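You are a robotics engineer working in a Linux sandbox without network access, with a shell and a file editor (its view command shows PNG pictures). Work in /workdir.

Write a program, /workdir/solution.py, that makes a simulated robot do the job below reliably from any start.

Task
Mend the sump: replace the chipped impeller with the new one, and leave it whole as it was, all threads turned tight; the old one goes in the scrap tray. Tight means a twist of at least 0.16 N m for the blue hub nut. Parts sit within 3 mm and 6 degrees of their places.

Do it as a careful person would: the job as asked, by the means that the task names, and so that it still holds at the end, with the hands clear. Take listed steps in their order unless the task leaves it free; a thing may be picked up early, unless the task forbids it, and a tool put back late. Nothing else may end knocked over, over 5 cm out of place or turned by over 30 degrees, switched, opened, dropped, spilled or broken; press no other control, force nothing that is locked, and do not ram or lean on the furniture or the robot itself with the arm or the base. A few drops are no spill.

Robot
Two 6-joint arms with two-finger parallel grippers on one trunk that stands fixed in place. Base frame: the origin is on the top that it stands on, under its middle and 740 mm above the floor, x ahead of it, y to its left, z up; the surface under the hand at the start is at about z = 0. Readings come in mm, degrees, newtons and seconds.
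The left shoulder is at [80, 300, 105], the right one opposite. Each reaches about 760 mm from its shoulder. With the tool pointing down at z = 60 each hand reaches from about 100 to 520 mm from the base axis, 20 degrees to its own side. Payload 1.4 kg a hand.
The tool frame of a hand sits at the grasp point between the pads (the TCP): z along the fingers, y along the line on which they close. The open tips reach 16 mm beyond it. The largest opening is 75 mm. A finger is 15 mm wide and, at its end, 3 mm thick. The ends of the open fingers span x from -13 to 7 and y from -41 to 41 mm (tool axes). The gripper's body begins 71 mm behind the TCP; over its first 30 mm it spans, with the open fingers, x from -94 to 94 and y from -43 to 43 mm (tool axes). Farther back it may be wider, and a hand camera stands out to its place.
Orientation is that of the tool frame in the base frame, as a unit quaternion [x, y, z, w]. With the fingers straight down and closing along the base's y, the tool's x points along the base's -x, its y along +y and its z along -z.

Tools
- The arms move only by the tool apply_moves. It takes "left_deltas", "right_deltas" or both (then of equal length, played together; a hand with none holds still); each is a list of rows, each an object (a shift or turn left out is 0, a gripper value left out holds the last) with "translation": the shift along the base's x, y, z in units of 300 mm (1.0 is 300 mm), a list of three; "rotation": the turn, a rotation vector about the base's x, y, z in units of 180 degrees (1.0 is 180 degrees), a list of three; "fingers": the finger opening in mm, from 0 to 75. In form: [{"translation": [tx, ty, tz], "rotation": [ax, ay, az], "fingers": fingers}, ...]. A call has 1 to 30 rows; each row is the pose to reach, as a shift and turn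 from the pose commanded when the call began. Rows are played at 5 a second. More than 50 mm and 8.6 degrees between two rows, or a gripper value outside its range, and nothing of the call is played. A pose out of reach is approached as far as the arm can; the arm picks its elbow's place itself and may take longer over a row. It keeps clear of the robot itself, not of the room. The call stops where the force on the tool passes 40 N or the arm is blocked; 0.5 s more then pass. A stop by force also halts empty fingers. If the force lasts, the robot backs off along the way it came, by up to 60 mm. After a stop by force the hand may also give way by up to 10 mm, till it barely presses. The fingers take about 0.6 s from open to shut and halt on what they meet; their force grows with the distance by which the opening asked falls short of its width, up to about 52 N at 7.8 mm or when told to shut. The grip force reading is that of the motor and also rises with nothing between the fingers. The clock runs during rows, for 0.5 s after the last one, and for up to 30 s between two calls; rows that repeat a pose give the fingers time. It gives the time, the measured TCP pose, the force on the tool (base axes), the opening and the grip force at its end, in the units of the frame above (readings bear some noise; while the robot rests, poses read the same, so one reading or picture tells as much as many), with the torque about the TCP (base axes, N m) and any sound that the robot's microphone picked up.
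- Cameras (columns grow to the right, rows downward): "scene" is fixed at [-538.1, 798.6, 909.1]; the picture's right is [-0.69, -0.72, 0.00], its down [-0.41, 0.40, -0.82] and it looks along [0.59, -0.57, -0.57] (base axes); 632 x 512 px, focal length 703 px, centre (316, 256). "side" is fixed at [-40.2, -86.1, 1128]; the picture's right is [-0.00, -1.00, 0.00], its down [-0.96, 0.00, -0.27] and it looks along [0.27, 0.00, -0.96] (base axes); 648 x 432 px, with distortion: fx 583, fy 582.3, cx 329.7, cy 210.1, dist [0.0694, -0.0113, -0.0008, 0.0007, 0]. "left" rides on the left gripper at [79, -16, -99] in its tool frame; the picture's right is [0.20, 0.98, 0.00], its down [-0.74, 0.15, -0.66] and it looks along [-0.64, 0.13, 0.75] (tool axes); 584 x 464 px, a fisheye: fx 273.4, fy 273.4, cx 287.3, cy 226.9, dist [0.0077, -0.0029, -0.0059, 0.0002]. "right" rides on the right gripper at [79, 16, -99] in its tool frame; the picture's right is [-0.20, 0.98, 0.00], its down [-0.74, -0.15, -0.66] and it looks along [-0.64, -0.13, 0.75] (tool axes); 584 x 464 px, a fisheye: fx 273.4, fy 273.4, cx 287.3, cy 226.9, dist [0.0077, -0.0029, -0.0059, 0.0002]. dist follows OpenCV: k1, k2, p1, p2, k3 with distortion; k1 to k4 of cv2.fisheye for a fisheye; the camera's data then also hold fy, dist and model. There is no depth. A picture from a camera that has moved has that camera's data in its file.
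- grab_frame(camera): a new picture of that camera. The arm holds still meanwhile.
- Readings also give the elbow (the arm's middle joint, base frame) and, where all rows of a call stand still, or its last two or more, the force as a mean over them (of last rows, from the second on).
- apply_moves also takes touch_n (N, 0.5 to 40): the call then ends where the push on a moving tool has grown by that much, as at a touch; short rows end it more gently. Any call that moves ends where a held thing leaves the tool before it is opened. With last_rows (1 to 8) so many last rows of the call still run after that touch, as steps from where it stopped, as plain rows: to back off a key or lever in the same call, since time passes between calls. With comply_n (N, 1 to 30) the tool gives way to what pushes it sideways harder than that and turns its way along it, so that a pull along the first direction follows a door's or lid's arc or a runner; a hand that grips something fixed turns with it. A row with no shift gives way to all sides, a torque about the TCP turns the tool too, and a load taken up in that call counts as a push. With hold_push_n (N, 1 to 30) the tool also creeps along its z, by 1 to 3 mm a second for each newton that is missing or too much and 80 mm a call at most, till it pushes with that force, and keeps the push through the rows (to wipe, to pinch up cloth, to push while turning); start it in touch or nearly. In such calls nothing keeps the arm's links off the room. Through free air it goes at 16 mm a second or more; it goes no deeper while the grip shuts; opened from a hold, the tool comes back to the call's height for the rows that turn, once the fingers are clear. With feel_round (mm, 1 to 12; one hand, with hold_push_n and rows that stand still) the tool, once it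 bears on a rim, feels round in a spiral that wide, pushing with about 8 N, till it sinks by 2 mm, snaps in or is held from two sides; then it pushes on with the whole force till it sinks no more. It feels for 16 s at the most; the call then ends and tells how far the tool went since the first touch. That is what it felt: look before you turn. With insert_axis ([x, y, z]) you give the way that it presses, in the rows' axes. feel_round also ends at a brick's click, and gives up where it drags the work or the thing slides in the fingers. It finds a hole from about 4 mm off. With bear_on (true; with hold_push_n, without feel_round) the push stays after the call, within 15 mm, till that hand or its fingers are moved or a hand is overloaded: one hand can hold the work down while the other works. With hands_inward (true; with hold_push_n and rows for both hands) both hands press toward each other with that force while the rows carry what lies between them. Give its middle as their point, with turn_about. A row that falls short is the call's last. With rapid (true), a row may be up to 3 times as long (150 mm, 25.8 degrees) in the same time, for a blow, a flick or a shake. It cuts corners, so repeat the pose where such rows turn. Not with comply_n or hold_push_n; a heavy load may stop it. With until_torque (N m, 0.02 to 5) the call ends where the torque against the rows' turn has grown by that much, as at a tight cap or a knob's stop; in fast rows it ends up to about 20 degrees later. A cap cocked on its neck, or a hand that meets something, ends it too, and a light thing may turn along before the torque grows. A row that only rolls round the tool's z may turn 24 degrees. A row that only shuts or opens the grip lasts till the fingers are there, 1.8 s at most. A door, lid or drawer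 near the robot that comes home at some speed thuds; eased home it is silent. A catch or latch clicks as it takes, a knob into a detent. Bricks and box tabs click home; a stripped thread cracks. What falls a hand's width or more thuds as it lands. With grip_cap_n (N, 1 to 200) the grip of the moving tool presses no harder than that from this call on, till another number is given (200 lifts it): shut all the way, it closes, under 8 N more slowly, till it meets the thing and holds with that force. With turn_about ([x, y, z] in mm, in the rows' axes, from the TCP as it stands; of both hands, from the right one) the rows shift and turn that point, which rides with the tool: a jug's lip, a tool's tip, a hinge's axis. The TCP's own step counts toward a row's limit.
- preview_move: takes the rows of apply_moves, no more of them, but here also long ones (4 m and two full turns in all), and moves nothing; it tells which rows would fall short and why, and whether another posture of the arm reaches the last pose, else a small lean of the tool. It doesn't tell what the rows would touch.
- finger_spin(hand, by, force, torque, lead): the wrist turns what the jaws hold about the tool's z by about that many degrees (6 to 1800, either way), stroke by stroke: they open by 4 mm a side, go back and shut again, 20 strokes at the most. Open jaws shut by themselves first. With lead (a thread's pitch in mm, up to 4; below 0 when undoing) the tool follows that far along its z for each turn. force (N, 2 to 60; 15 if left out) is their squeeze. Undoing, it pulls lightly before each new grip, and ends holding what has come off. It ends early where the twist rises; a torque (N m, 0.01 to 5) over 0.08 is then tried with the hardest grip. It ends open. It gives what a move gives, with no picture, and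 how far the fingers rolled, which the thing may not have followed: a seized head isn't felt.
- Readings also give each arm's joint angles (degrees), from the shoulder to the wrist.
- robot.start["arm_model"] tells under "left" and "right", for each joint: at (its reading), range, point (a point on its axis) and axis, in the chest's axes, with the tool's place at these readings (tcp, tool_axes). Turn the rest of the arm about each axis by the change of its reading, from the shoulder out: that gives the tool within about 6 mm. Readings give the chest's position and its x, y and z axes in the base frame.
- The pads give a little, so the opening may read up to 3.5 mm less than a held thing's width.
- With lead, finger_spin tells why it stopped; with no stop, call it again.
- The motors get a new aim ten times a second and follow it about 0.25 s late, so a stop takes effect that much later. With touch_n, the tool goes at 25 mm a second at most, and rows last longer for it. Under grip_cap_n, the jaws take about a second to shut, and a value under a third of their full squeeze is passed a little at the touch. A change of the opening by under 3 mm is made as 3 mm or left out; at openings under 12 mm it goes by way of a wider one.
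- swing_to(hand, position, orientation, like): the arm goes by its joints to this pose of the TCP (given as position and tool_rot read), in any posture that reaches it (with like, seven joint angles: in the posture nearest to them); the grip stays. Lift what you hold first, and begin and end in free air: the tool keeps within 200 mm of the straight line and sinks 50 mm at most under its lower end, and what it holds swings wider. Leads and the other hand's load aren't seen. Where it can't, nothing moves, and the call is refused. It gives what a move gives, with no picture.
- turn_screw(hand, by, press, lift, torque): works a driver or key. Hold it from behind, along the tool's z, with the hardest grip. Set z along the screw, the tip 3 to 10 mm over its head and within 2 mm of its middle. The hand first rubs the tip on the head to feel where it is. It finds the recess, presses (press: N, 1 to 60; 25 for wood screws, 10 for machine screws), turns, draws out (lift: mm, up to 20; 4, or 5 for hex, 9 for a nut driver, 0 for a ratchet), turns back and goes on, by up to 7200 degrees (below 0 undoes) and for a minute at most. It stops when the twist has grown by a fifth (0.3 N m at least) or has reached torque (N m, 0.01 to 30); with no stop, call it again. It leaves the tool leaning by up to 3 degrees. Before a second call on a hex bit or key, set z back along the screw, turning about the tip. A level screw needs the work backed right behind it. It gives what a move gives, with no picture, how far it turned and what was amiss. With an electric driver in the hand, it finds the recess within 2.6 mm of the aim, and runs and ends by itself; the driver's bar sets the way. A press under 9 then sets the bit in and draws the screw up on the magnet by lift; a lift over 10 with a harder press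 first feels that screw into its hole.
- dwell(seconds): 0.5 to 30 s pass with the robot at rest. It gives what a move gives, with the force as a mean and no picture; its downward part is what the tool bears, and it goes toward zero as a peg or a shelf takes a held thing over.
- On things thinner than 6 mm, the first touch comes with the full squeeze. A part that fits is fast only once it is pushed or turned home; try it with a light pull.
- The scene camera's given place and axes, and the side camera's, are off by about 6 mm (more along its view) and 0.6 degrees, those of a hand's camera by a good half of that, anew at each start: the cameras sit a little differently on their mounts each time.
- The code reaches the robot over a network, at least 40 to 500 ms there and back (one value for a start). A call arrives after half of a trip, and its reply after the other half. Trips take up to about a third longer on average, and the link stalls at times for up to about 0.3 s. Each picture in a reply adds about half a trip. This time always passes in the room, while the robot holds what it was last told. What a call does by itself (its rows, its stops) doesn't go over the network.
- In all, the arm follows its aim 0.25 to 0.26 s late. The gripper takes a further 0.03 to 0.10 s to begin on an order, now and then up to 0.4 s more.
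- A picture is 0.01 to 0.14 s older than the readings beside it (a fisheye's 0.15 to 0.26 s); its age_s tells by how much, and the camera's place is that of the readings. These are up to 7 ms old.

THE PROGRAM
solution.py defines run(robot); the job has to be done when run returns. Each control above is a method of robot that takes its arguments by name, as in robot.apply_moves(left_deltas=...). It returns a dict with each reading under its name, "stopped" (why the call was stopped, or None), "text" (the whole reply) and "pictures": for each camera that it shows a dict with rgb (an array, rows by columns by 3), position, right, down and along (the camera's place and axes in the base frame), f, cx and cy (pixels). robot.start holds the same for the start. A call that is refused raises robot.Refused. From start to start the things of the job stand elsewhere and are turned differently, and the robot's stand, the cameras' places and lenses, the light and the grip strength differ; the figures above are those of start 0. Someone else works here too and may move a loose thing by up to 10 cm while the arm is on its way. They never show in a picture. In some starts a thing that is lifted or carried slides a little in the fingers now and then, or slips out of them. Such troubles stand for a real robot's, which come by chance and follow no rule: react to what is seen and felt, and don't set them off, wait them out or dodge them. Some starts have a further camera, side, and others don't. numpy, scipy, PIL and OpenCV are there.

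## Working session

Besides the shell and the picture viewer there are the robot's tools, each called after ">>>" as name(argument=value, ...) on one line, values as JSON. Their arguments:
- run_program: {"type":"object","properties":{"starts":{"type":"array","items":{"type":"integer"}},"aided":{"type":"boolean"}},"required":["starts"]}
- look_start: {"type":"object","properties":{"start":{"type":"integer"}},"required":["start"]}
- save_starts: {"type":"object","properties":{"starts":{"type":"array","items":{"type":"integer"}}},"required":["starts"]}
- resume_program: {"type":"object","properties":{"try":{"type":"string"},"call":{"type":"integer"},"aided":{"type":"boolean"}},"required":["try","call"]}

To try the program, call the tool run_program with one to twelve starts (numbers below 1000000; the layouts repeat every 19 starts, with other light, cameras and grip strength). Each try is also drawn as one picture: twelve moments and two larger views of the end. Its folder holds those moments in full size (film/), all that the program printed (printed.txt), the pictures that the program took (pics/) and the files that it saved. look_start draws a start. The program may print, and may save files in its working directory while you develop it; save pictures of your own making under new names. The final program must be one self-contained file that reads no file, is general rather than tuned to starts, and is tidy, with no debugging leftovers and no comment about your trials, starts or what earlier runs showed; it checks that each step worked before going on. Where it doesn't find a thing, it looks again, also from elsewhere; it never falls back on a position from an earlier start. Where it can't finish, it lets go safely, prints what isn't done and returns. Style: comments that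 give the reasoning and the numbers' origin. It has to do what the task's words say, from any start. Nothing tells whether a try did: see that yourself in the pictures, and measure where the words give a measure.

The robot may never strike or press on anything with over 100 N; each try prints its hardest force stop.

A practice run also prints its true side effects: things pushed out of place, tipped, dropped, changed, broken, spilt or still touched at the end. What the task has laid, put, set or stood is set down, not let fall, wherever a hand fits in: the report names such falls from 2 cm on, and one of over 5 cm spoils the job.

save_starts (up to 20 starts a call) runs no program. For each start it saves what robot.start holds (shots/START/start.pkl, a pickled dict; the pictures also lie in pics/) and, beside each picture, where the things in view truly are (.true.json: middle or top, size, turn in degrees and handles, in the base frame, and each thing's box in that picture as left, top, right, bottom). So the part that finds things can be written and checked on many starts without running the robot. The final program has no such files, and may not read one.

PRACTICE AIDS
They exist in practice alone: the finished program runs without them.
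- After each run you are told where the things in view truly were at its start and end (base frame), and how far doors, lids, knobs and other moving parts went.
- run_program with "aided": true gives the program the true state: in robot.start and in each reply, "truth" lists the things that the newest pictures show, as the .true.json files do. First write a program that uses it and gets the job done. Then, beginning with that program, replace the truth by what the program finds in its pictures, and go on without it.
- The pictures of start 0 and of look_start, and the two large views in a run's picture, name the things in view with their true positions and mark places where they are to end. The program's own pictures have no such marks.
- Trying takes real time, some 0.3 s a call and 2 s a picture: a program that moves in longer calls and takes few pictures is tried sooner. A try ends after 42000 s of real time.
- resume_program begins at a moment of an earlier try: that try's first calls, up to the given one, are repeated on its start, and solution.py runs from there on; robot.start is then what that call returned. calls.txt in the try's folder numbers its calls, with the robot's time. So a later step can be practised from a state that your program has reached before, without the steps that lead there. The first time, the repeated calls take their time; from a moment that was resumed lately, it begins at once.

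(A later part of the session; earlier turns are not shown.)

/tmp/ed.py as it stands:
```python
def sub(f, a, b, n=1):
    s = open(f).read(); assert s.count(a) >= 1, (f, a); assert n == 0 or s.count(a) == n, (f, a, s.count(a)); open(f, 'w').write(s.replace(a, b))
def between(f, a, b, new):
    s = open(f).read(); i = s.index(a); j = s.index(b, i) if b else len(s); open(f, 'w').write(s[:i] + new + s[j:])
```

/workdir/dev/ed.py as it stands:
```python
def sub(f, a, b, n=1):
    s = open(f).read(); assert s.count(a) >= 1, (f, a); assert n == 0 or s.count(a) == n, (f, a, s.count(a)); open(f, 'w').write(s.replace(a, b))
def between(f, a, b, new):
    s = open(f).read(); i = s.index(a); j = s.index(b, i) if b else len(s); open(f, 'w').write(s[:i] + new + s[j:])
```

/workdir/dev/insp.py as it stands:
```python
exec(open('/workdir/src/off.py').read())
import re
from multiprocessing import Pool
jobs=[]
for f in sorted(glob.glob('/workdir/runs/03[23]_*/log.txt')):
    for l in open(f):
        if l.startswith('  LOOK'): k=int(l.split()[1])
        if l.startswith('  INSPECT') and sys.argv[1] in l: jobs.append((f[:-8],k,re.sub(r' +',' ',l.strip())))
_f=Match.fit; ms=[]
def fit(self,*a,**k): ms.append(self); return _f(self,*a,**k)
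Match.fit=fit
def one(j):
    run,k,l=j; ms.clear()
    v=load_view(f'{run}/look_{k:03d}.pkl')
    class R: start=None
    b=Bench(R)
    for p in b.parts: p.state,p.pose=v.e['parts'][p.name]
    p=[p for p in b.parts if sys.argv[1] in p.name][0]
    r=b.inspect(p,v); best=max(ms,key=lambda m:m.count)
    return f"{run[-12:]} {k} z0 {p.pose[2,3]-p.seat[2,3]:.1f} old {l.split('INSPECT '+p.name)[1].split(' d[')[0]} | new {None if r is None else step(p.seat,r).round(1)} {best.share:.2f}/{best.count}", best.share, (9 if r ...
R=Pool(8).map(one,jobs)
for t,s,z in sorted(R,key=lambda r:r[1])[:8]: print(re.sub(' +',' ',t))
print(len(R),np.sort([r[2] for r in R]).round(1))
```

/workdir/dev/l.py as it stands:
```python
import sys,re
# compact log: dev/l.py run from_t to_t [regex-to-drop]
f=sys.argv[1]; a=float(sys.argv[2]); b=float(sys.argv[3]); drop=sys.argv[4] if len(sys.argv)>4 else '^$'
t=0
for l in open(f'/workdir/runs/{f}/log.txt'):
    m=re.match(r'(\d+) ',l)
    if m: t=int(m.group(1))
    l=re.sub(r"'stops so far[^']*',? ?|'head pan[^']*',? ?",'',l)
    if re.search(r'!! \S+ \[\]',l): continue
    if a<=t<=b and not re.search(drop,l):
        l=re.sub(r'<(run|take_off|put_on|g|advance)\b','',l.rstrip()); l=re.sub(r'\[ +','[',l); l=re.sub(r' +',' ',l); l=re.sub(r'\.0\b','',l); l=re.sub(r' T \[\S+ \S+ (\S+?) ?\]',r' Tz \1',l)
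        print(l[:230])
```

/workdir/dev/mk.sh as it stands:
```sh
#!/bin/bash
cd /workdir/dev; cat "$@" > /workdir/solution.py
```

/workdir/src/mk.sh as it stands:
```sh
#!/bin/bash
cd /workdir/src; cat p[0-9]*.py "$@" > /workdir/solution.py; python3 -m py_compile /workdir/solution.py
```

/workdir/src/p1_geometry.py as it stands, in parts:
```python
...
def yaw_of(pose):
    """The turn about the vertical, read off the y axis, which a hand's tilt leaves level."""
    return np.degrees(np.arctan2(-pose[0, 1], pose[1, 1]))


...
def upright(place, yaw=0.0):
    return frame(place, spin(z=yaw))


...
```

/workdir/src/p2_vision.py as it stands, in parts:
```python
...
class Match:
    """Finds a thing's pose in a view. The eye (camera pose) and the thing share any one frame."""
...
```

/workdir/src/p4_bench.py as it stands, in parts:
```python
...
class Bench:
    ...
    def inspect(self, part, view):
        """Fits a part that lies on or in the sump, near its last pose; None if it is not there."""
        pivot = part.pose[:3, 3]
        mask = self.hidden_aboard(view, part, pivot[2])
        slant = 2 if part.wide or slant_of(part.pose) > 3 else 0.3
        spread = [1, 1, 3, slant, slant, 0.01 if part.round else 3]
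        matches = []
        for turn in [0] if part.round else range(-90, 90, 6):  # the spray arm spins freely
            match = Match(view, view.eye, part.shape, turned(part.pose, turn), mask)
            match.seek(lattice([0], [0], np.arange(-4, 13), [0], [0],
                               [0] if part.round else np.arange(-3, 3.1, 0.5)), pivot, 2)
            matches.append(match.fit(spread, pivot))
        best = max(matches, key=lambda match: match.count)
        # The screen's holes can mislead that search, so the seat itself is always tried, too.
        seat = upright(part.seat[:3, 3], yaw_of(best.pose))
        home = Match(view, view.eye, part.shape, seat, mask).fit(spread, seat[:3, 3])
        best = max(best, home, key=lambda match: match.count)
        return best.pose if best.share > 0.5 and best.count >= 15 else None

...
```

```bash
cd /workdir/src; cat > /tmp/e.py <<'EOF'
exec(open('/workdir/dev/ed.py').read())
sub('p4_bench.py','''        seat = upright(part.seat[:3, 3], yaw_of(best.pose))
        home = Match(view, view.eye, part.shape, seat, mask).fit(spread, seat[:3, 3])
        best = max(best, home, key=lambda match: match.count)
''','''        for pose in best.pose, part.pose:
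            match = Match(view, view.eye, part.shape, upright(part.seat[:3, 3], yaw_of(pose)), mask)
            best = max(best, match.fit(spread, pivot), key=lambda match: match.count)
''')
EOF
python3 /tmp/e.py; python3 /workdir/dev/insp.py "spray arm" | cut -c1-200; cd ..; python3 dev/l.py 033_start214 530 640 'settle|set_fingers|refused' | cut -c1-190 | head -50
```

```text
032_start107 45 z0 0.1 old [-0.4 -0.8 -0.9 0.3 0.9 0.2] spray_arm_shape:0.64/50 | new [-0.4 -0.8 -0.9 0.3 0.9 0.2] 0.64/50
033_start202 45 z0 0.3 old [-0.4 -0.4 0.8 -0.9 0.9 -0.5] spray_arm_shape:0.67/56 | new [-0.4 -0.4 0.8 -0.9 0.9 -0.5] 0.67/56
032_start108 45 z0 0.6 old [-0.1 -0.2 -0.3 0.2 1.1 0.1] spray_arm_shape:0.68/55 | new [-0.1 -0.2 -0.3 0.2 1.1 0.1] 0.68/55
033_start207 45 z0 0.7 old [ 0.3 -0.7 -0.5 -1.1 0. -0.3] spray_arm_shape:0.69/55 | new [ 0.3 -0.7 -0.5 -1.1 0. -0.3] 0.69/55
032_start104 17 z0 0.0 old [-0.1 0.6 -0.7 0.1 0.3 0.1] spray_arm_shape:0.71/55 | new [-0.1 0.6 -0.7 0.1 0.3 0.1] 0.71/55
032_start104 45 z0 1.6 old [-0.8 0.3 5.7 -2.4 3.3 0.5] spray_arm_shape:0.60/48 | new [ 0.2 0.9 -1.5 0.3 -0.7 0.1] 0.71/55
033_start214 53 z0 0.6 old [ 0. 0.9 -0.6 0.4 1.6 -0.3] spray_arm_shape:0.69/54 | new [ 0.1 0.9 -0.7 0.3 1.4 -0.4] 0.71/55
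032_start103 47 z0 1.6 old [-0.1 0.8 -1.1 0.1 0.6 0. ] spray_arm_shape:0.69/53 | new [-0.1 0.8 -1.2 0.1 0.6 0. ] 0.71/55
54 [-2.  -1.5 -1.5 -1.2 -1.  -1.  -0.9 -0.9 -0.7 -0.7 -0.7 -0.7 -0.6 -0.6 -0.6 -0.6 -0.5 -0.5 -0.5 -0.5 -0.4 -0.3 -0.3 -0.3 -0.3 -0.3 -0.2 -0.1 -0.1 -0.1 -0.1 -0.1  0.1  0.1  0.2  0.2  0.2  0.2  0.3
  0.3  0.3  0.4  0.4  0.4  0.5  0.5  0.6  0.6  0.6  0.7  0.8  0.8  0.8  1.2]
534 r press<pull_off<pick_up [-0.6 -45.9 72.5] yaw 15 tilt 0.3 F [1.1 1.8 -2. ] Tz 0. w 14.4 part [-0.2 -45.7 47.6] sl 0.1
535 r press<pull_off<pick_up [-0.3 -45.5 73.4] yaw 15 tilt 0.4 F [4.1 4.8 -4.7] Tz 0.08 w 14.8 part [0.2 -45.2 48.5] sl 0.4
536 r press<pull_off<pick_up [-0.3 -46.4 73.6] yaw 15 tilt 0.4 F [0.4 0.1 -10.5] Tz 0.01 w 14.4 part [0.1 -46.2 48.7] sl 0.3
538 r press<pull_off<pick_up [-0.5 -46.3 73.7] yaw 15 tilt 0.4 F [0.3 0.3 -12.1] Tz 0. w 14.4 part [-0.1 -46.1 48.7] sl 0.4
539 r press<pull_off<pick_up [0.2 -46.3 74.2] yaw 15 tilt 0.6 F [1.7 2.6 -13.2] Tz 0. w 14.4 part [0.7 -45.9 49.2] sl 0.6
 !! 540.5 ['heard: pop']
540 r press<pull_off<pick_up [-2.3 -35.2 108.8] yaw 15 tilt 6.8 F [-1. -0.7 -1.3] Tz 0.03 w 16.3 part [-1.3 -32.2 84.1] sl 6.8
 !! 541.9 ['stopped in row 1 (right hand): the held thing left the tool']
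544 r relax<pull_off<pick_up [-2.6 -32.3 109.2] yaw 15 tilt 7.5 F [0.9 -0.2 0. ] Tz -0.01 w 28.9
STEP 544 !!!! Mishap the chipped impeller slipped out of the right hand
STEP 544 c217 search chipped impeller
545 r slide<withdraw<search [-5.3 -32.9 162.9] yaw 15 tilt 7.4 F [-3.7 -3.7 -5. ] Tz -0.06 w 28.9
548 r travel<look_at<search [-15.9 -54.9 172.5] yaw 61 tilt 0.3 F [0.4 1.6 0.6] Tz -0.04 w 28.9
 LOOK 27 r True shape:0.99/227 d[-1. -0.3 0.3 -0. 0.1 0.1] S [214. 13.2 1.4]
STEP 550 c220 scrap chipped impeller
558 r travel<make_way<plan [59.4 -369.3 183.2] yaw -14 tilt 0.2 F [1.8 -0.8 1.3] Tz 0.03 w 28.9
 PLAN chipped impeller right from [-12. -35. 54.] to [6. -265. 3.] yaws -36 20 tilt 18 cpu 0.9 5
569 r travel<reach_for<fetch [-20.7 -27.9 165.5] yaw -36 tilt 17.1 F [0. -2.2 -1. ] Tz 0.02 w 28.9
 fits shape:0.88/53 d[-2. 3.9 0.4 18. 15.7 0. ] shape:0.88/53 d[1. 3.7 -5.1 18.2 7.4 0. ] shape:0.88/53 d[1. 3.8 -5.2 18.4 -0.8 0. ] shape:0.87/52 d[1. 3.8 -5.3 18.4 -8.9 0. ] shape:0.88/53 
 LOOK 28 r True shape:0.96/171 d[0.1 1.1 1.1 0.3 0. 0.1] S [214.3 13.2 0.6]
 INSPECT chipped impeller [-11.7 10.6 5.9 -13.1 -17.1 -5.9] shape:0.98/62 d[0.6 -0.8 -1. 0.2 -0.7 0. ]
574 r slide<reach_for<fetch [-20.8 -29.3 103.9] yaw -36 tilt 18.2 F [-2.3 -5.4 -1.6] Tz 0.03 w 28.9
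584 r slide<reach_for<fetch [-24.2 -36.3 82. ] yaw -36 tilt 18.9 F [0. 1.1 3.6] Tz 0.03 w 28.9
597 r slide<lift<pick_up [-21.4 -33.6 103.9] yaw -37 tilt 19.2 F [0.3 -0.9 -1.6] Tz 0.04 w 14.8 part [-15.9 -39.2 79.2] sl 21.6
 LOOK 29 r True shape:0.82/37 d[-1. -0.7 2.9 0.4 -0.7 0. ] shape:0.96/153 d[-0.2 -1.3 1.4 0. -0. -0.1] S [214.9 13.6 3.8] inhand [0.7 -0.2 24.7]
605 r travel<look_at<scrap [-19.6 -273. 171.9] yaw 17 tilt 0.5 F [0.7 1.6 -0.5] Tz -0.01 w 14.8 part [-20. -273.5 147.2] sl 3.7
 LOOK 30 r True shape:0.12/6 d[-1.8 0.2 2.2 0. 0.2 0. ] shape:0.95/249 d[-0. -1.1 -2.1 -0.2 0.4 -0.1] S [216. 11.5 1.2] inhand [0.7 -0.2 24.7]
 FIND scrap tray True [7.3 -265.6 -0.3] yaw -69.9 tray_shape:0.81/38 d[1.6 -0.4 1. -0.1 0.1 -0.1] tray_shape:0.60/25 d[1.7 0.6 0.1 -0.1 0. -0.2]
610 r travel<set_down<scrap [8.3 -265.4 80.8] yaw 21 tilt 3.1 F [-0.1 0.6 1.1] Tz -0.08 w 14.8 part [6.7 -266.6 56.1] sl 0.4
 LOOK 31 r True shape:0.11/5 d[-1.4 1.1 1.7 0.1 -0.5 0. ] shape:0.91/147 d[-2.3 -1.6 -1.3 -0.3 0.6 0. ] S [214.1 12.5 4.2] inhand [0.7 -0.2 24.7]
613 r slide<set_down<scrap [8.5 -264. 46.8] yaw 21 tilt 3 F [0.3 -0.5 0.5] Tz 0.02 w 14.8 part [6.9 -265.3 22.2] sl 0.5
616 r slide<lower<set_down [10.4 -263.5 29.9] yaw 20 tilt 3.4 F [0. 0.4 5.9] Tz -0.02 w 14.8 part [8.7 -264.9 5.2] sl 0.1
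617 r relax<set_down<scrap [10.3 -264. 30.4] yaw 20 tilt 3.5 F [1.7 1.5 2. ] Tz -0.03 w 14.8 part [8.6 -265.4 5.7] sl 0.1
621 r slide<set_down<scrap [11.1 -265.4 94.1] yaw 20 tilt 3.7 F [-0.6 -0.1 -1.2] Tz -0.02 w 28.9
 LOOK 32 r True shape:0.93/158 d[-1.5 0.4 0.3 -0.1 0.4 0.2] S [214.1 13.5 4.5]
STEP 622 c258 put_on new impeller
626 r travel<make_way<plan [57.1 -370.2 179.6] yaw -14 tilt 0.1 F [-1.7 0.7 -1.5] Tz 0.04 w 28.9
 PLAN new impeller right from [-170. 121. -1.] to [0. -46. 47.] yaws 165 15 tilt 0 cpu 3 5
```

```bash
cd /workdir/src; awk 'length>100{print FILENAME": "FNR": "$0}' p[0-9]*.py; ./mk.sh; tar czf ../dev/bak/src_034.tgz .; cd ..; wc -l solution.py; grep -n "open(\|pickle\|truth\|log(" solution.py; python3 -m pyflakes solution.py 2>&1 | head; md5sum solution.py
```

```text
1739 solution.py
242:        red, green, blue = np.moveaxis(np.log((self.image + 4) / np.float32(wood)), -1, 0)
python3.13: No module named pyflakes
ff584b123d4c2d5547642a6e0b984792  solution.py
```

>>> run_program(starts=[301,302,303,304,305,306,307,308,309,310,311,312])

```text
start 301: the program ran to its end; ended at 1032 s after 614 calls; force stops 0; side effects: none; picture: runs/034_start301/film.png
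truly, at the start (base frame, mm): new impeller middle [96.0, 71.0, 11.0], turned 0.0 degrees; filter screen middle [333.0, 110.0, 83.0], turned -90.0 degrees; spare spray arm middle [333.0, 110.0, 104.0], turned -90.0 degrees; blue hub nut middle [333.0, 110.0, 125.0], turned -90.0 degrees; scrap tray top [361.0, -158.0, 4.0], turned 118.0 degrees; scrap tray middle [361.0, -158.0, 13.0], turned -62.0 degrees; white key cap middle [398.0, 500.0, 14.0], turned -95.0 degrees; panel fascia middle [283.0, 525.0, 21.0], turned -92.0 degrees; purple key cap middle [398.0, 560.0, 14.0], turned -85.0 degrees; sump leaflet middle [609.0, -98.0, 133.0], turned -87.0 degrees; thumb nut middle [468.0, 590.0, 8.0], turned -90.0 degrees; grey bonnet middle [223.0, -550.0, 30.0], turned -90.0 degrees; red key cap middle [398.0, 620.0, 14.0], turned -100.0 degrees; thumb nut middle [468.0, 660.0, 8.0], turned -90.0 degrees; steel plunger middle [133.0, -568.0, 25.0], turned -90.0 degrees; grey bonnet middle [223.0, -635.0, 30.0], turned -90.0 degrees
truly, at the end (base frame, mm): new impeller middle [333.0, 64.0, 58.0], turned 107.0 degrees; filter screen middle [333.0, 109.0, 83.0], turned -90.0 degrees; spare spray arm middle [333.0, 110.0, 104.0], turned -90.0 degrees; blue hub nut middle [333.0, 110.0, 125.0], turned 13.0 degrees; chipped impeller middle [365.0, -160.0, 15.0], turned -76.0 degrees; scrap tray top [361.0, -158.0, 4.0], turned 118.0 degrees; panel fascia middle [283.0, 525.0, 21.0], turned -92.0 degrees; white key cap middle [398.0, 500.0, 14.0], turned -95.0 degrees; grey bonnet middle [223.0, -550.0, 30.0], turned -90.0 degrees; scrap tray middle [361.0, -158.0, 13.0], turned -62.0 degrees; purple key cap middle [398.0, 560.0, 14.0], turned -85.0 degrees;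 steel plunger middle [133.0, -568.0, 25.0], turned -90.0 degrees; plunger block middle [133.0, -590.0, 8.0], turned -90.0 degrees; grey bonnet middle [223.0, -635.0, 30.0], turned -90.0 degrees; steel plunger middle [133.0, -612.0, 25.0], turned -90.0 degrees; red key cap middle [398.0, 620.0, 14.0], turned -100.0 degrees
The sump is mended.

start 302: the program ran to its end; ended at 1034 s after 612 calls; force stops 0; side effects: none; picture: runs/034_start302/film.png
truly, at the start (base frame, mm): new impeller middle [97.0, 154.0, 11.0], turned 62.0 degrees; filter screen middle [233.0, 10.0, 83.0], turned -90.0 degrees; spare spray arm middle [233.0, 10.0, 104.0], turned -90.0 degrees; blue hub nut middle [233.0, 10.0, 125.0], turned -90.0 degrees; scrap tray top [285.0, -296.0, 4.0], turned 57.0 degrees; sump leaflet middle [490.0, -344.0, 133.0], turned -91.0 degrees; scrap tray middle [285.0, -296.0, 13.0], turned -123.0 degrees; white key cap middle [298.0, 400.0, 14.0], turned -95.0 degrees; purple key cap middle [298.0, 460.0, 14.0], turned -85.0 degrees; thumb nut middle [368.0, 490.0, 8.0], turned -90.0 degrees; panel fascia middle [183.0, 425.0, 21.0], turned -92.0 degrees; red key cap middle [298.0, 520.0, 14.0], turned -100.0 degrees; thumb nut middle [368.0, 560.0, 8.0], turned -90.0 degrees; green key cap middle [298.0, 580.0, 14.0], turned -80.0 degrees
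truly, at the end (base frame, mm): new impeller middle [233.0, -36.0, 58.0], turned 137.0 degrees; filter screen middle [233.0, 10.0, 83.0], turned -90.0 degrees; spare spray arm middle [233.0, 10.0, 104.0], turned -90.0 degrees; blue hub nut middle [233.0, 10.0, 125.0], turned -2.0 degrees; chipped impeller middle [287.0, -298.0, 15.0], turned -108.0 degrees; scrap tray top [285.0, -296.0, 4.0], turned 57.0 degrees; white key cap middle [298.0, 400.0, 14.0], turned -95.0 degrees; scrap tray middle [285.0, -296.0, 13.0], turned -123.0 degrees; panel fascia middle [183.0, 425.0, 21.0], turned -92.0 degrees; purple key cap middle [298.0, 460.0, 14.0], turned -85.0 degrees; sump leaflet middle [490.0, -344.0, 133.0], turned -91.0 degrees; red key cap middle [298.0, 520.0, 14.0], turned -100.0 degrees; thumb nut middle [368.0, 490.0, 8.0], turned -90.0 degrees; green key cap middle [298.0, 580.0, 14.0], turned -80.0 degrees; thumb nut middle [368.0, 560.0, 8.0], turned -90.0 degrees; grey bonnet middle [123.0, -650.0, 30.0], turned -90.0 degrees
The sump is mended.

start 303: the program ran to its end; ended at 1086 s after 588 calls; force stops 0; side effects: none; picture: runs/034_start303/film.png
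truly, at the start (base frame, mm): new impeller middle [287.0, 244.0, 11.0], turned -105.0 degrees; filter screen middle [283.0, 110.0, 83.0], turned -90.0 degrees; spare spray arm middle [283.0, 110.0, 104.0], turned -90.0 degrees; blue hub nut middle [283.0, 110.0, 125.0], turned -90.0 degrees; scrap tray top [300.0, -169.0, 4.0], turned 83.0 degrees; scrap tray middle [300.0, -169.0, 13.0], turned -97.0 degrees; sump leaflet middle [549.0, -135.0, 133.0], turned -88.0 degrees; white key cap middle [348.0, 500.0, 14.0], turned -95.0 degrees; purple key cap middle [348.0, 560.0, 14.0], turned -85.0 degrees; panel fascia middle [233.0, 525.0, 21.0], turned -92.0 degrees; thumb nut middle [418.0, 590.0, 8.0], turned -90.0 degrees; red key cap middle [348.0, 620.0, 14.0], turned -100.0 degrees; grey bonnet middle [173.0, -550.0, 30.0], turned -90.0 degrees; thumb nut middle [418.0, 660.0, 8.0], turned -90.0 degrees; green key cap middle [348.0, 680.0, 14.0], turned -80.0 degrees; grey bonnet middle [173.0, -635.0, 30.0], turned -90.0 degrees
truly, at the end (base frame, mm): new impeller middle [283.0, 64.0, 58.0], turned -75.0 degrees; filter screen middle [282.0, 110.0, 83.0], turned -90.0 degrees; spare spray arm middle [283.0, 110.0, 104.0], turned -91.0 degrees; blue hub nut middle [283.0, 110.0, 125.0], turned 19.0 degrees; chipped impeller middle [303.0, -172.0, 15.0], turned 128.0 degrees; scrap tray top [300.0, -169.0, 4.0], turned 83.0 degrees; panel fascia middle [233.0, 525.0, 21.0], turned -92.0 degrees; white key cap middle [348.0, 500.0, 14.0], turned -95.0 degrees; scrap tray middle [300.0, -169.0, 13.0], turned -97.0 degrees; grey bonnet middle [173.0, -550.0, 30.0], turned -90.0 degrees; purple key cap middle [348.0, 560.0, 14.0], turned -85.0 degrees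; steel plunger middle [83.0, -568.0, 25.0], turned -90.0 degrees; red key cap middle [348.0, 620.0, 14.0], turned -100.0 degrees; thumb nut middle [418.0, 590.0, 8.0], turned -90.0 degrees; grey bonnet middle [173.0, -635.0, 30.0], turned -90.0 degrees; plunger block middle [83.0, -590.0, 8.0], turned -90.0 degrees
The sump is mended.

start 304: the program ran to its end; ended at 1212 s after 603 calls; force stops 0; side effects: none; picture: runs/034_start304/film.png
truly, at the start (base frame, mm): new impeller middle [83.0, 150.0, 11.0], turned 133.0 degrees; filter screen middle [283.0, 60.0, 83.0], turned -90.0 degrees; spare spray arm middle [283.0, 60.0, 104.0], turned -90.0 degrees; blue hub nut middle [283.0, 60.0, 125.0], turned -90.0 degrees; scrap tray top [314.0, -146.0, 4.0], turned 109.0 degrees; sump leaflet middle [506.0, -240.0, 133.0], turned -89.0 degrees; white key cap middle [348.0, 450.0, 14.0], turned -95.0 degrees; scrap tray middle [314.0, -146.0, 13.0], turned -71.0 degrees; purple key cap middle [348.0, 510.0, 14.0], turned -85.0 degrees; panel fascia middle [233.0, 475.0, 21.0], turned -92.0 degrees; thumb nut middle [418.0, 540.0, 8.0], turned -90.0 degrees; red key cap middle [348.0, 570.0, 14.0], turned -100.0 degrees; thumb nut middle [418.0, 610.0, 8.0], turned -90.0 degrees; green key cap middle [348.0, 630.0, 14.0], turned -80.0 degrees; grey bonnet middle [173.0, -600.0, 30.0], turned -90.0 degrees
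truly, at the end (base frame, mm): new impeller middle [283.0, 14.0, 58.0], turned -136.0 degrees; filter screen middle [283.0, 60.0, 83.0], turned -90.0 degrees; spare spray arm middle [283.0, 60.0, 104.0], turned -90.0 degrees; blue hub nut middle [283.0, 60.0, 125.0], turned 38.0 degrees; chipped impeller middle [317.0, -146.0, 15.0], turned -71.0 degrees; scrap tray top [314.0, -146.0, 4.0], turned 109.0 degrees; panel fascia middle [233.0, 475.0, 21.0], turned -92.0 degrees; white key cap middle [348.0, 450.0, 14.0], turned -95.0 degrees; purple key cap middle [348.0, 510.0, 14.0], turned -85.0 degrees; sump leaflet middle [506.0, -240.0, 133.0], turned -89.0 degrees; scrap tray middle [314.0, -146.0, 13.0], turned -71.0 degrees; red key cap middle [348.0, 570.0, 14.0], turned -100.0 degrees; thumb nut middle [418.0, 540.0, 8.0], turned -90.0 degrees; grey bonnet middle [173.0, -600.0, 30.0], turned -90.0 degrees; green key cap middle [348.0, 630.0, 14.0], turned -80.0 degrees; thumb nut middle [418.0, 610.0, 8.0], turned -90.0 degrees
Trying again: the fingers missed the spray arm.
The sump is mended.

start 305: the program ran to its end; ended at 1165 s after 589 calls; force stops 0; side effects: none; picture: runs/034_start305/film.png
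truly, at the start (base frame, mm): new impeller middle [311.0, 137.0, 11.0], turned -41.0 degrees; filter screen middle [233.0, -40.0, 83.0], turned -90.0 degrees; spare spray arm middle [233.0, -40.0, 104.0], turned -90.0 degrees; blue hub nut middle [233.0, -40.0, 125.0], turned -90.0 degrees; scrap tray top [238.0, -238.0, 4.0], turned 103.0 degrees; scrap tray middle [238.0, -238.0, 13.0], turned -77.0 degrees; white key cap middle [298.0, 350.0, 14.0], turned -95.0 degrees; sump leaflet middle [478.0, -366.0, 133.0], turned -86.0 degrees; purple key cap middle [298.0, 410.0, 14.0], turned -85.0 degrees; thumb nut middle [368.0, 440.0, 8.0], turned -90.0 degrees; red key cap middle [298.0, 470.0, 14.0], turned -100.0 degrees; thumb nut middle [368.0, 510.0, 8.0], turned -90.0 degrees; panel fascia middle [183.0, 375.0, 21.0], turned -92.0 degrees; green key cap middle [298.0, 530.0, 14.0], turned -80.0 degrees; panel leaflet middle [522.0, 700.0, 133.0], turned -90.0 degrees
truly, at the end (base frame, mm): new impeller middle [233.0, -86.0, 58.0], turned 5.0 degrees; debris cup middle [233.0, 6.0, 57.0], turned -90.0 degrees; filter screen middle [233.0, -40.0, 83.0], turned -90.0 degrees; spare spray arm middle [232.0, -40.0, 104.0], turned -90.0 degrees; blue hub nut middle [233.0, -40.0, 125.0], turned 13.0 degrees; chipped impeller middle [240.0, -237.0, 15.0], turned -92.0 degrees; scrap tray top [238.0, -238.0, 4.0], turned 103.0 degrees; white key cap middle [298.0, 350.0, 14.0], turned -95.0 degrees; purple key cap middle [298.0, 410.0, 14.0], turned -85.0 degrees; panel fascia middle [183.0, 375.0, 21.0], turned -92.0 degrees; red key cap middle [298.0, 470.0, 14.0], turned -100.0 degrees; thumb nut middle [368.0, 440.0, 8.0], turned -90.0 degrees; scrap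 tray middle [238.0, -238.0, 13.0], turned -77.0 degrees; sump leaflet middle [478.0, -366.0, 133.0], turned -86.0 degrees; green key cap middle [298.0, 530.0, 14.0], turned -80.0 degrees; thumb nut middle [368.0, 510.0, 8.0], turned -90.0 degrees
The sump is mended.

start 306: the program ran to its end; ended at 887 s after 595 calls; force stops 0; side effects: none; picture: runs/034_start306/film.png
truly, at the start (base frame, mm): new impeller middle [248.0, 273.0, 11.0], turned 157.0 degrees; filter screen middle [283.0, 60.0, 83.0], turned -90.0 degrees; spare spray arm middle [283.0, 60.0, 104.0], turned -90.0 degrees; blue hub nut middle [283.0, 60.0, 125.0], turned -90.0 degrees; scrap tray top [245.0, -247.0, 4.0], turned 63.0 degrees; sump leaflet middle [552.0, -264.0, 133.0], turned -86.0 degrees; white key cap middle [348.0, 450.0, 14.0], turned -95.0 degrees; scrap tray middle [245.0, -247.0, 13.0], turned -117.0 degrees; purple key cap middle [348.0, 510.0, 14.0], turned -85.0 degrees; panel fascia middle [233.0, 475.0, 21.0], turned -92.0 degrees; thumb nut middle [418.0, 540.0, 8.0], turned -90.0 degrees; red key cap middle [348.0, 570.0, 14.0], turned -100.0 degrees; thumb nut middle [418.0, 610.0, 8.0], turned -90.0 degrees; green key cap middle [348.0, 630.0, 14.0], turned -80.0 degrees; grey bonnet middle [173.0, -600.0, 30.0], turned -90.0 degrees
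truly, at the end (base frame, mm): new impeller middle [283.0, 14.0, 58.0], turned -174.0 degrees; filter screen middle [284.0, 60.0, 83.0], turned -90.0 degrees; spare spray arm middle [284.0, 60.0, 104.0], turned -90.0 degrees; blue hub nut middle [283.0, 60.0, 125.0], turned 23.0 degrees; chipped impeller middle [248.0, -248.0, 15.0], turned -87.0 degrees; scrap tray top [245.0, -247.0, 4.0], turned 63.0 degrees; white key cap middle [348.0, 450.0, 14.0], turned -95.0 degrees; panel fascia middle [233.0, 475.0, 21.0], turned -92.0 degrees; scrap tray middle [245.0, -247.0, 13.0], turned -117.0 degrees; purple key cap middle [348.0, 510.0, 14.0], turned -85.0 degrees; thumb nut middle [418.0, 540.0, 8.0], turned -90.0 degrees; sump leaflet middle [552.0, -264.0, 133.0], turned -86.0 degrees; grey bonnet middle [173.0, -600.0, 30.0], turned -90.0 degrees; thumb nut middle [418.0, 610.0, 8.0], turned -90.0 degrees; steel plunger middle [83.0, -618.0, 25.0], turned -90.0 degrees; grey bonnet middle [173.0, -685.0, 30.0], turned -90.0 degrees
The sump is mended.

start 307: the program ran to its end; ended at 1086 s after 625 calls; force stops 0; side effects: none; picture: runs/034_start307/film.png
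truly, at the start (base frame, mm): new impeller middle [446.0, 260.0, 11.0], turned -143.0 degrees; filter screen middle [333.0, 60.0, 83.0], turned -90.0 degrees; spare spray arm middle [333.0, 60.0, 104.0], turned -90.0 degrees; blue hub nut middle [333.0, 60.0, 125.0], turned -90.0 degrees; scrap tray top [271.0, -165.0, 4.0], turned 112.0 degrees; white key cap middle [398.0, 450.0, 14.0], turned -95.0 degrees; scrap tray middle [271.0, -165.0, 13.0], turned -68.0 degrees; panel fascia middle [283.0, 475.0, 21.0], turned -92.0 degrees; purple key cap middle [398.0, 510.0, 14.0], turned -85.0 degrees; sump leaflet middle [596.0, -158.0, 133.0], turned -96.0 degrees; thumb nut middle [468.0, 540.0, 8.0], turned -90.0 degrees; red key cap middle [398.0, 570.0, 14.0], turned -100.0 degrees; thumb nut middle [468.0, 610.0, 8.0], turned -90.0 degrees; green key cap middle [398.0, 630.0, 14.0], turned -80.0 degrees; grey bonnet middle [223.0, -600.0, 30.0], turned -90.0 degrees; steel plunger middle [133.0, -618.0, 25.0], turned -90.0 degrees
truly, at the end (base frame, mm): new impeller middle [333.0, 14.0, 58.0], turned -128.0 degrees; filter screen middle [333.0, 60.0, 83.0], turned -90.0 degrees; spare spray arm middle [333.0, 60.0, 104.0], turned -90.0 degrees; blue hub nut middle [333.0, 60.0, 125.0], turned 25.0 degrees; chipped impeller middle [273.0, -166.0, 15.0], turned -68.0 degrees; scrap tray top [271.0, -165.0, 4.0], turned 112.0 degrees; panel fascia middle [283.0, 475.0, 21.0], turned -92.0 degrees; white key cap middle [398.0, 450.0, 14.0], turned -95.0 degrees; scrap tray middle [271.0, -165.0, 13.0], turned -68.0 degrees; purple key cap middle [398.0, 510.0, 14.0], turned -85.0 degrees; grey bonnet middle [223.0, -600.0, 30.0], turned -90.0 degrees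; red key cap middle [398.0, 570.0, 14.0], turned -100.0 degrees; thumb nut middle [468.0, 540.0, 8.0], turned -90.0 degrees; steel plunger middle [133.0, -618.0, 25.0], turned -90.0 degrees; green key cap middle [398.0, 630.0, 14.0], turned -80.0 degrees; plunger block middle [133.0, -640.0, 8.0], turned -90.0 degrees
The sump is mended.

start 308: the program ran to its end; ended at 511 s after 324 calls; force stops 0; side effects: none; picture: runs/034_start308/film.png
truly, at the start (base frame, mm): new impeller middle [109.0, -22.0, 11.0], turned -22.0 degrees; filter screen middle [333.0, -90.0, 83.0], turned -90.0 degrees; spare spray arm middle [333.0, -90.0, 104.0], turned -90.0 degrees; blue hub nut middle [333.0, -90.0, 125.0], turned -90.0 degrees; scrap tray top [331.0, -361.0, 4.0], turned 59.0 degrees; white key cap middle [398.0, 300.0, 14.0], turned -95.0 degrees; purple key cap middle [398.0, 360.0, 14.0], turned -85.0 degrees; scrap tray middle [331.0, -361.0, 13.0], turned -121.0 degrees; panel fascia middle [283.0, 325.0, 21.0], turned -92.0 degrees; thumb nut middle [468.0, 390.0, 8.0], turned -90.0 degrees; red key cap middle [398.0, 420.0, 14.0], turned -100.0 degrees; sump leaflet middle [569.0, -304.0, 133.0], turned -83.0 degrees; thumb nut middle [468.0, 460.0, 8.0], turned -90.0 degrees; green key cap middle [398.0, 480.0, 14.0], turned -80.0 degrees; panel leaflet middle [622.0, 650.0, 133.0], turned -90.0 degrees
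truly, at the end (base frame, mm): new impeller middle [55.0, -70.0, 11.0], turned -20.0 degrees; debris cup middle [333.0, -44.0, 57.0], turned -90.0 degrees; filter screen middle [261.0, -523.0, 11.0], turned 120.0 degrees; spare spray arm middle [184.0, -31.0, 10.0], turned -90.0 degrees; blue hub nut middle [392.0, -271.0, 10.0], turned -18.0 degrees; chipped impeller middle [335.0, -366.0, 15.0], turned -121.0 degrees; scrap tray top [331.0, -361.0, 4.0], turned 59.0 degrees; panel fascia middle [283.0, 325.0, 21.0], turned -92.0 degrees; scrap tray middle [331.0, -361.0, 13.0], turned -121.0 degrees; purple key cap middle [398.0, 360.0, 14.0], turned -85.0 degrees; white key cap middle [398.0, 300.0, 14.0], turned -95.0 degrees; red key cap middle [398.0, 420.0, 14.0], turned -100.0 degrees; green key cap middle [398.0, 480.0, 14.0], turned -80.0 degrees; thumb nut middle [468.0, 390.0, 8.0], turned -90.0 degrees; thumb nut middle [468.0, 460.0, 8.0], turned -90.0 degrees; sump leaflet middle [569.0, -304.0, 133.0], turned -83.0 degrees
Trying again: the right hand finds no clear way.
Giving up: there is no room on the table for the new impeller.
Not in its place, or not fast: new impeller, filter screen, spray arm, hub nut

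start 309: the program ran to its end; ended at 1139 s after 656 calls; force stops 0; side effects: none; picture: runs/034_start309/film.png
truly, at the start (base frame, mm): new impeller middle [64.0, 130.0, 11.0], turned 98.0 degrees; filter screen middle [233.0, 10.0, 83.0], turned -90.0 degrees; spare spray arm middle [233.0, 10.0, 104.0], turned -90.0 degrees; blue hub nut middle [233.0, 10.0, 125.0], turned -90.0 degrees; scrap tray top [238.0, -254.0, 4.0], turned 110.0 degrees; scrap tray middle [238.0, -254.0, 13.0], turned -70.0 degrees; white key cap middle [298.0, 400.0, 14.0], turned -95.0 degrees; sump leaflet middle [471.0, -210.0, 133.0], turned -88.0 degrees; purple key cap middle [298.0, 460.0, 14.0], turned -85.0 degrees; thumb nut middle [368.0, 490.0, 8.0], turned -90.0 degrees; panel fascia middle [183.0, 425.0, 21.0], turned -92.0 degrees; red key cap middle [298.0, 520.0, 14.0], turned -100.0 degrees; thumb nut middle [368.0, 560.0, 8.0], turned -90.0 degrees; green key cap middle [298.0, 580.0, 14.0], turned -80.0 degrees; grey bonnet middle [123.0, -650.0, 30.0], turned -90.0 degrees
truly, at the end (base frame, mm): new impeller middle [233.0, -36.0, 58.0], turned -37.0 degrees; filter screen middle [233.0, 10.0, 83.0], turned -97.0 degrees; spare spray arm middle [233.0, 11.0, 104.0], turned -90.0 degrees; blue hub nut middle [233.0, 10.0, 125.0], turned 0.0 degrees; chipped impeller middle [241.0, -254.0, 15.0], turned -85.0 degrees; scrap tray top [238.0, -254.0, 4.0], turned 110.0 degrees; white key cap middle [298.0, 400.0, 14.0], turned -95.0 degrees; panel fascia middle [183.0, 425.0, 21.0], turned -92.0 degrees; purple key cap middle [298.0, 460.0, 14.0], turned -85.0 degrees; scrap tray middle [238.0, -254.0, 13.0], turned -70.0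 degrees; red key cap middle [298.0, 520.0, 14.0], turned -100.0 degrees; thumb nut middle [368.0, 490.0, 8.0], turned -90.0 degrees; sump leaflet middle [471.0, -210.0, 133.0], turned -88.0 degrees; green key cap middle [298.0, 580.0, 14.0], turned -80.0 degrees; thumb nut middle [368.0, 560.0, 8.0], turned -90.0 degrees; grey bonnet middle [123.0, -650.0, 30.0], turned -90.0 degrees
The sump is mended.

start 310: the program ran to its end; ended at 1034 s after 585 calls; force stops 0; side effects: none; picture: runs/034_start310/film.png
truly, at the start (base frame, mm): new impeller middle [176.0, 212.0, 11.0], turned 53.0 degrees; filter screen middle [283.0, 60.0, 83.0], turned -90.0 degrees; spare spray arm middle [283.0, 60.0, 104.0], turned -90.0 degrees; blue hub nut middle [283.0, 60.0, 125.0], turned -90.0 degrees; scrap tray top [233.0, -224.0, 4.0], turned 61.0 degrees; sump leaflet middle [549.0, -280.0, 133.0], turned -88.0 degrees; white key cap middle [348.0, 450.0, 14.0], turned -95.0 degrees; scrap tray middle [233.0, -224.0, 13.0], turned -119.0 degrees; purple key cap middle [348.0, 510.0, 14.0], turned -85.0 degrees; panel fascia middle [233.0, 475.0, 21.0], turned -92.0 degrees; thumb nut middle [418.0, 540.0, 8.0], turned -90.0 degrees; red key cap middle [348.0, 570.0, 14.0], turned -100.0 degrees; thumb nut middle [418.0, 610.0, 8.0], turned -90.0 degrees; green key cap middle [348.0, 630.0, 14.0], turned -80.0 degrees
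truly, at the end (base frame, mm): new impeller middle [283.0, 14.0, 58.0], turned 83.0 degrees; filter screen middle [283.0, 59.0, 83.0], turned -85.0 degrees; spare spray arm middle [283.0, 59.0, 104.0], turned -90.0 degrees; blue hub nut middle [283.0, 60.0, 125.0], turned 23.0 degrees; chipped impeller middle [235.0, -225.0, 15.0], turned -74.0 degrees; scrap tray top [233.0, -224.0, 4.0], turned 61.0 degrees; panel fascia middle [233.0, 475.0, 21.0], turned -92.0 degrees; white key cap middle [348.0, 450.0, 14.0], turned -95.0 degrees; scrap tray middle [233.0, -224.0, 13.0], turned -119.0 degrees; purple key cap middle [348.0, 510.0, 14.0], turned -85.0 degrees; red key cap middle [348.0, 570.0, 14.0], turned -100.0 degrees; sump leaflet middle [549.0, -280.0, 133.0], turned -88.0 degrees; thumb nut middle [418.0, 540.0, 8.0], turned -90.0 degrees; grey bonnet middle [173.0, -600.0, 30.0], turned -90.0 degrees; green key cap middle [348.0, 630.0, 14.0], turned -80.0 degrees; thumb nut middle [418.0, 610.0, 8.0], turned -90.0 degrees
The sump is mended.

start 311: the program ran to its end; ended at 1060 s after 607 calls; force stops 0; side effects: none; picture: runs/034_start311/film.png
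truly, at the start (base frame, mm): new impeller middle [224.0, 183.0, 11.0], turned -132.0 degrees; filter screen middle [233.0, 10.0, 83.0], turned -90.0 degrees; spare spray arm middle [233.0, 10.0, 104.0], turned -90.0 degrees; blue hub nut middle [233.0, 10.0, 125.0], turned -90.0 degrees; scrap tray top [234.0, -231.0, 4.0], turned 85.0 degrees; sump leaflet middle [479.0, -322.0, 133.0], turned -95.0 degrees; white key cap middle [298.0, 400.0, 14.0], turned -95.0 degrees; scrap tray middle [234.0, -231.0, 13.0], turned -95.0 degrees; purple key cap middle [298.0, 460.0, 14.0], turned -85.0 degrees; thumb nut middle [368.0, 490.0, 8.0], turned -90.0 degrees; panel fascia middle [183.0, 425.0, 21.0], turned -92.0 degrees; red key cap middle [298.0, 520.0, 14.0], turned -100.0 degrees; thumb nut middle [368.0, 560.0, 8.0], turned -90.0 degrees; green key cap middle [298.0, 580.0, 14.0], turned -80.0 degrees
truly, at the end (base frame, mm): new impeller middle [233.0, -36.0, 58.0], turned -88.0 degrees; filter screen middle [233.0, 9.0, 83.0], turned -89.0 degrees; spare spray arm middle [233.0, 10.0, 104.0], turned -90.0 degrees; blue hub nut middle [233.0, 10.0, 125.0], turned 11.0 degrees; chipped impeller middle [237.0, -233.0, 15.0], turned -79.0 degrees; scrap tray top [234.0, -231.0, 4.0], turned 85.0 degrees; white key cap middle [298.0, 400.0, 14.0], turned -95.0 degrees; panel fascia middle [183.0, 425.0, 21.0], turned -92.0 degrees; scrap tray middle [234.0, -231.0, 13.0], turned -95.0 degrees; sump leaflet middle [479.0, -322.0, 133.0], turned -95.0 degrees; green key cap middle [298.0, 580.0, 14.0], turned -80.0 degrees; thumb nut middle [368.0, 560.0, 8.0], turned -90.0 degrees; grey bonnet middle [123.0, -650.0, 30.0], turned -90.0 degrees; steel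 plunger middle [33.0, -668.0, 25.0], turned -90.0 degrees; grey bonnet middle [123.0, -735.0, 30.0], turned -90.0 degrees
The sump is mended.

start 312: the program ran to its end; ended at 1085 s after 619 calls; force stops 0; side effects: none; picture: runs/034_start312/film.png
truly, at the start (base frame, mm): new impeller middle [100.0, 114.0, 11.0], turned -22.0 degrees; filter screen middle [333.0, 10.0, 83.0], turned -90.0 degrees; spare spray arm middle [333.0, 10.0, 104.0], turned -90.0 degrees; blue hub nut middle [333.0, 10.0, 125.0], turned -90.0 degrees; scrap tray top [297.0, -162.0, 4.0], turned 87.0 degrees; white key cap middle [398.0, 400.0, 14.0], turned -95.0 degrees; purple key cap middle [398.0, 460.0, 14.0], turned -85.0 degrees; panel fascia middle [283.0, 425.0, 21.0], turned -92.0 degrees; scrap tray middle [297.0, -162.0, 13.0], turned -93.0 degrees; sump leaflet middle [603.0, -225.0, 133.0], turned -94.0 degrees; thumb nut middle [468.0, 490.0, 8.0], turned -90.0 degrees; red key cap middle [398.0, 520.0, 14.0], turned -100.0 degrees; thumb nut middle [468.0, 560.0, 8.0], turned -90.0 degrees; green key cap middle [398.0, 580.0, 14.0], turned -80.0 degrees; grey bonnet middle [223.0, -650.0, 30.0], turned -90.0 degrees
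truly, at the end (base frame, mm): new impeller middle [333.0, -36.0, 58.0], turned -97.0 degrees; filter screen middle [333.0, 10.0, 83.0], turned -90.0 degrees; spare spray arm middle [334.0, 10.0, 104.0], turned -90.0 degrees; blue hub nut middle [333.0, 10.0, 125.0], turned 31.0 degrees; chipped impeller middle [299.0, -163.0, 15.0], turned -78.0 degrees; scrap tray top [297.0, -162.0, 4.0], turned 87.0 degrees; panel fascia middle [283.0, 425.0, 21.0], turned -92.0 degrees; white key cap middle [398.0, 400.0, 14.0], turned -95.0 degrees; purple key cap middle [398.0, 460.0, 14.0], turned -85.0 degrees; scrap tray middle [297.0, -162.0, 13.0], turned -93.0 degrees; red key cap middle [398.0, 520.0, 14.0], turned -100.0 degrees; thumb nut middle [468.0, 490.0, 8.0], turned -90.0 degrees; green key cap middle [398.0, 580.0, 14.0], turned -80.0 degrees; thumb nut middle [468.0, 560.0, 8.0], turned -90.0 degrees; grey bonnet middle [223.0, -650.0, 30.0], turned -90.0 degrees; sump leaflet middle [603.0, -225.0, 133.0], turned -94.0 degrees
The sump is mended.
```

```bash
cd /workdir; ls runs/034_start308 runs/034_start308/pics | tr '\n' ' ' | cut -c1-700; echo; tail -32 runs/034_start308/calls.txt | cut -c1-150; grep -n "PLAN filter\|FIND filter\|INSPECT filter" runs/033_start214/log.txt | sed 's/  */ /g' | cut -c1-150; grep -n "let_go\|take<" runs/033_start214/log.txt | grep "w 5[01]\|w 3[67]" | cut -c1-100
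```

```text
runs/034_start308: calls.txt film film.png pics printed.txt solution.py  runs/034_start308/pics: 000_left.json 000_left.png 000_right.json 000_right.png 000_scene.json 000_scene.png 000_side.json 000_side.png 006_left.json 006_left.png 010_left.json 010_left.png 013_left.json 013_left.png 017_left.json 017_left.png 020_left.json 020_left.png 024_right.json 024_right.png 028_right.json 028_right.png 031_right.json 031_right.png 035_right.json 035_right.png 038_right.json 038_right.png 050_right.json 050_right.png 060_right.json 060_right.png 189_right.json 189_right.png 192_right.json 192_right.png 201_right.json 201_right.png 206_right.json 206_right.png 214_right.json 214_right.png 227_righ

293 473.3 s preview_move
294 473.4 s preview_move
295 473.6 s preview_move
296 473.7 s preview_move
297 473.9 s preview_move
298 478.9 s apply_moves
299 480.0 s dwell
300 480.1 s grab_frame
301 480.3 s preview_move
302 481.4 s apply_moves
303 482.2 s apply_moves
304 483.2 s apply_moves
305 483.9 s apply_moves
306 485.3 s apply_moves
307 486.4 s apply_moves
308 487.2 s apply_moves
309 488.2 s dwell
310 488.3 s grab_frame
311 489.2 s apply_moves
312 490.3 s dwell
313 490.3 s grab_frame
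314 493.7 s apply_moves
315 494.9 s dwell
316 494.9 s grab_frame
317 498.4 s apply_moves
318 499.4 s apply_moves
319 500.1 s apply_moves
320 501.1 s apply_moves
321 501.8 s apply_moves
322 503.0 s apply_moves
323 505.6 s apply_moves
324 510.6 s apply_moves
28: PLAN filter screen left from [ 0. 0. 72.] to [150. 300. 0.] yaws -135 0 tilt 0 cpu 0.4
195: PLAN filter screen left from [ 0. 0. 72.] to [150. 300. 0.] yaws 30 0 tilt 0 cpu 0.3 5
198: INSPECT filter screen [-0.1 0.1 0.1 -0.6 -0. -0. ] screen_shape:1.00/82 d[-0.1 0.1 2.1 -0.6 -0. -0. ]
218: FIND filter screen True [150.3 300.6 -0.6] yaw -30.0 screen_shape:1.00/97 d[-0.8 -0.3 -0.7 0.3 0.6 -0. ]
378: PLAN filter screen left from [150. 301. -1.] to [ 0. 0. 72.] yaws 0 30 tilt 0 cpu 0.3 5
381: FIND filter screen True [151. 299.9 -0.3] yaw -30.0 screen_shape:1.00/98 d[ 0.7 -0.7 0.3 0.1 0.6 -0. ]
421: INSPECT filter screen [ 0.1 -0.3 0.2 -0.5 -0.2 0. ] screen_shape:1.00/81 d[-0.4 0.5 1.9 -0.5 -0.2 -0. ]
204:484 l set_fingers<take<pick_up [-0.1  0.  93.7] yaw 30 tilt 0.4 F [ 0.  -0.3  1. ] T [-0.04 -0.0
215:505 l set_fingers<let_go<set_down [151.6 300.2  25.5] yaw -0 tilt 0.2 F [0.8 0.5 0.1] T [-0.02  
387:753 l set_fingers<take<pick_up [150.1 299.5  22.6] yaw 0 tilt 0.2 F [0.6 0.5 1.2] T [-0.06 -0.02
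418:796 l set_fingers<let_go<fit [-1.6 -1.5 95.7] yaw 30 tilt 0.8 F [-0.6  0.1 -0.8] T [ 0.04 -0.04 
```

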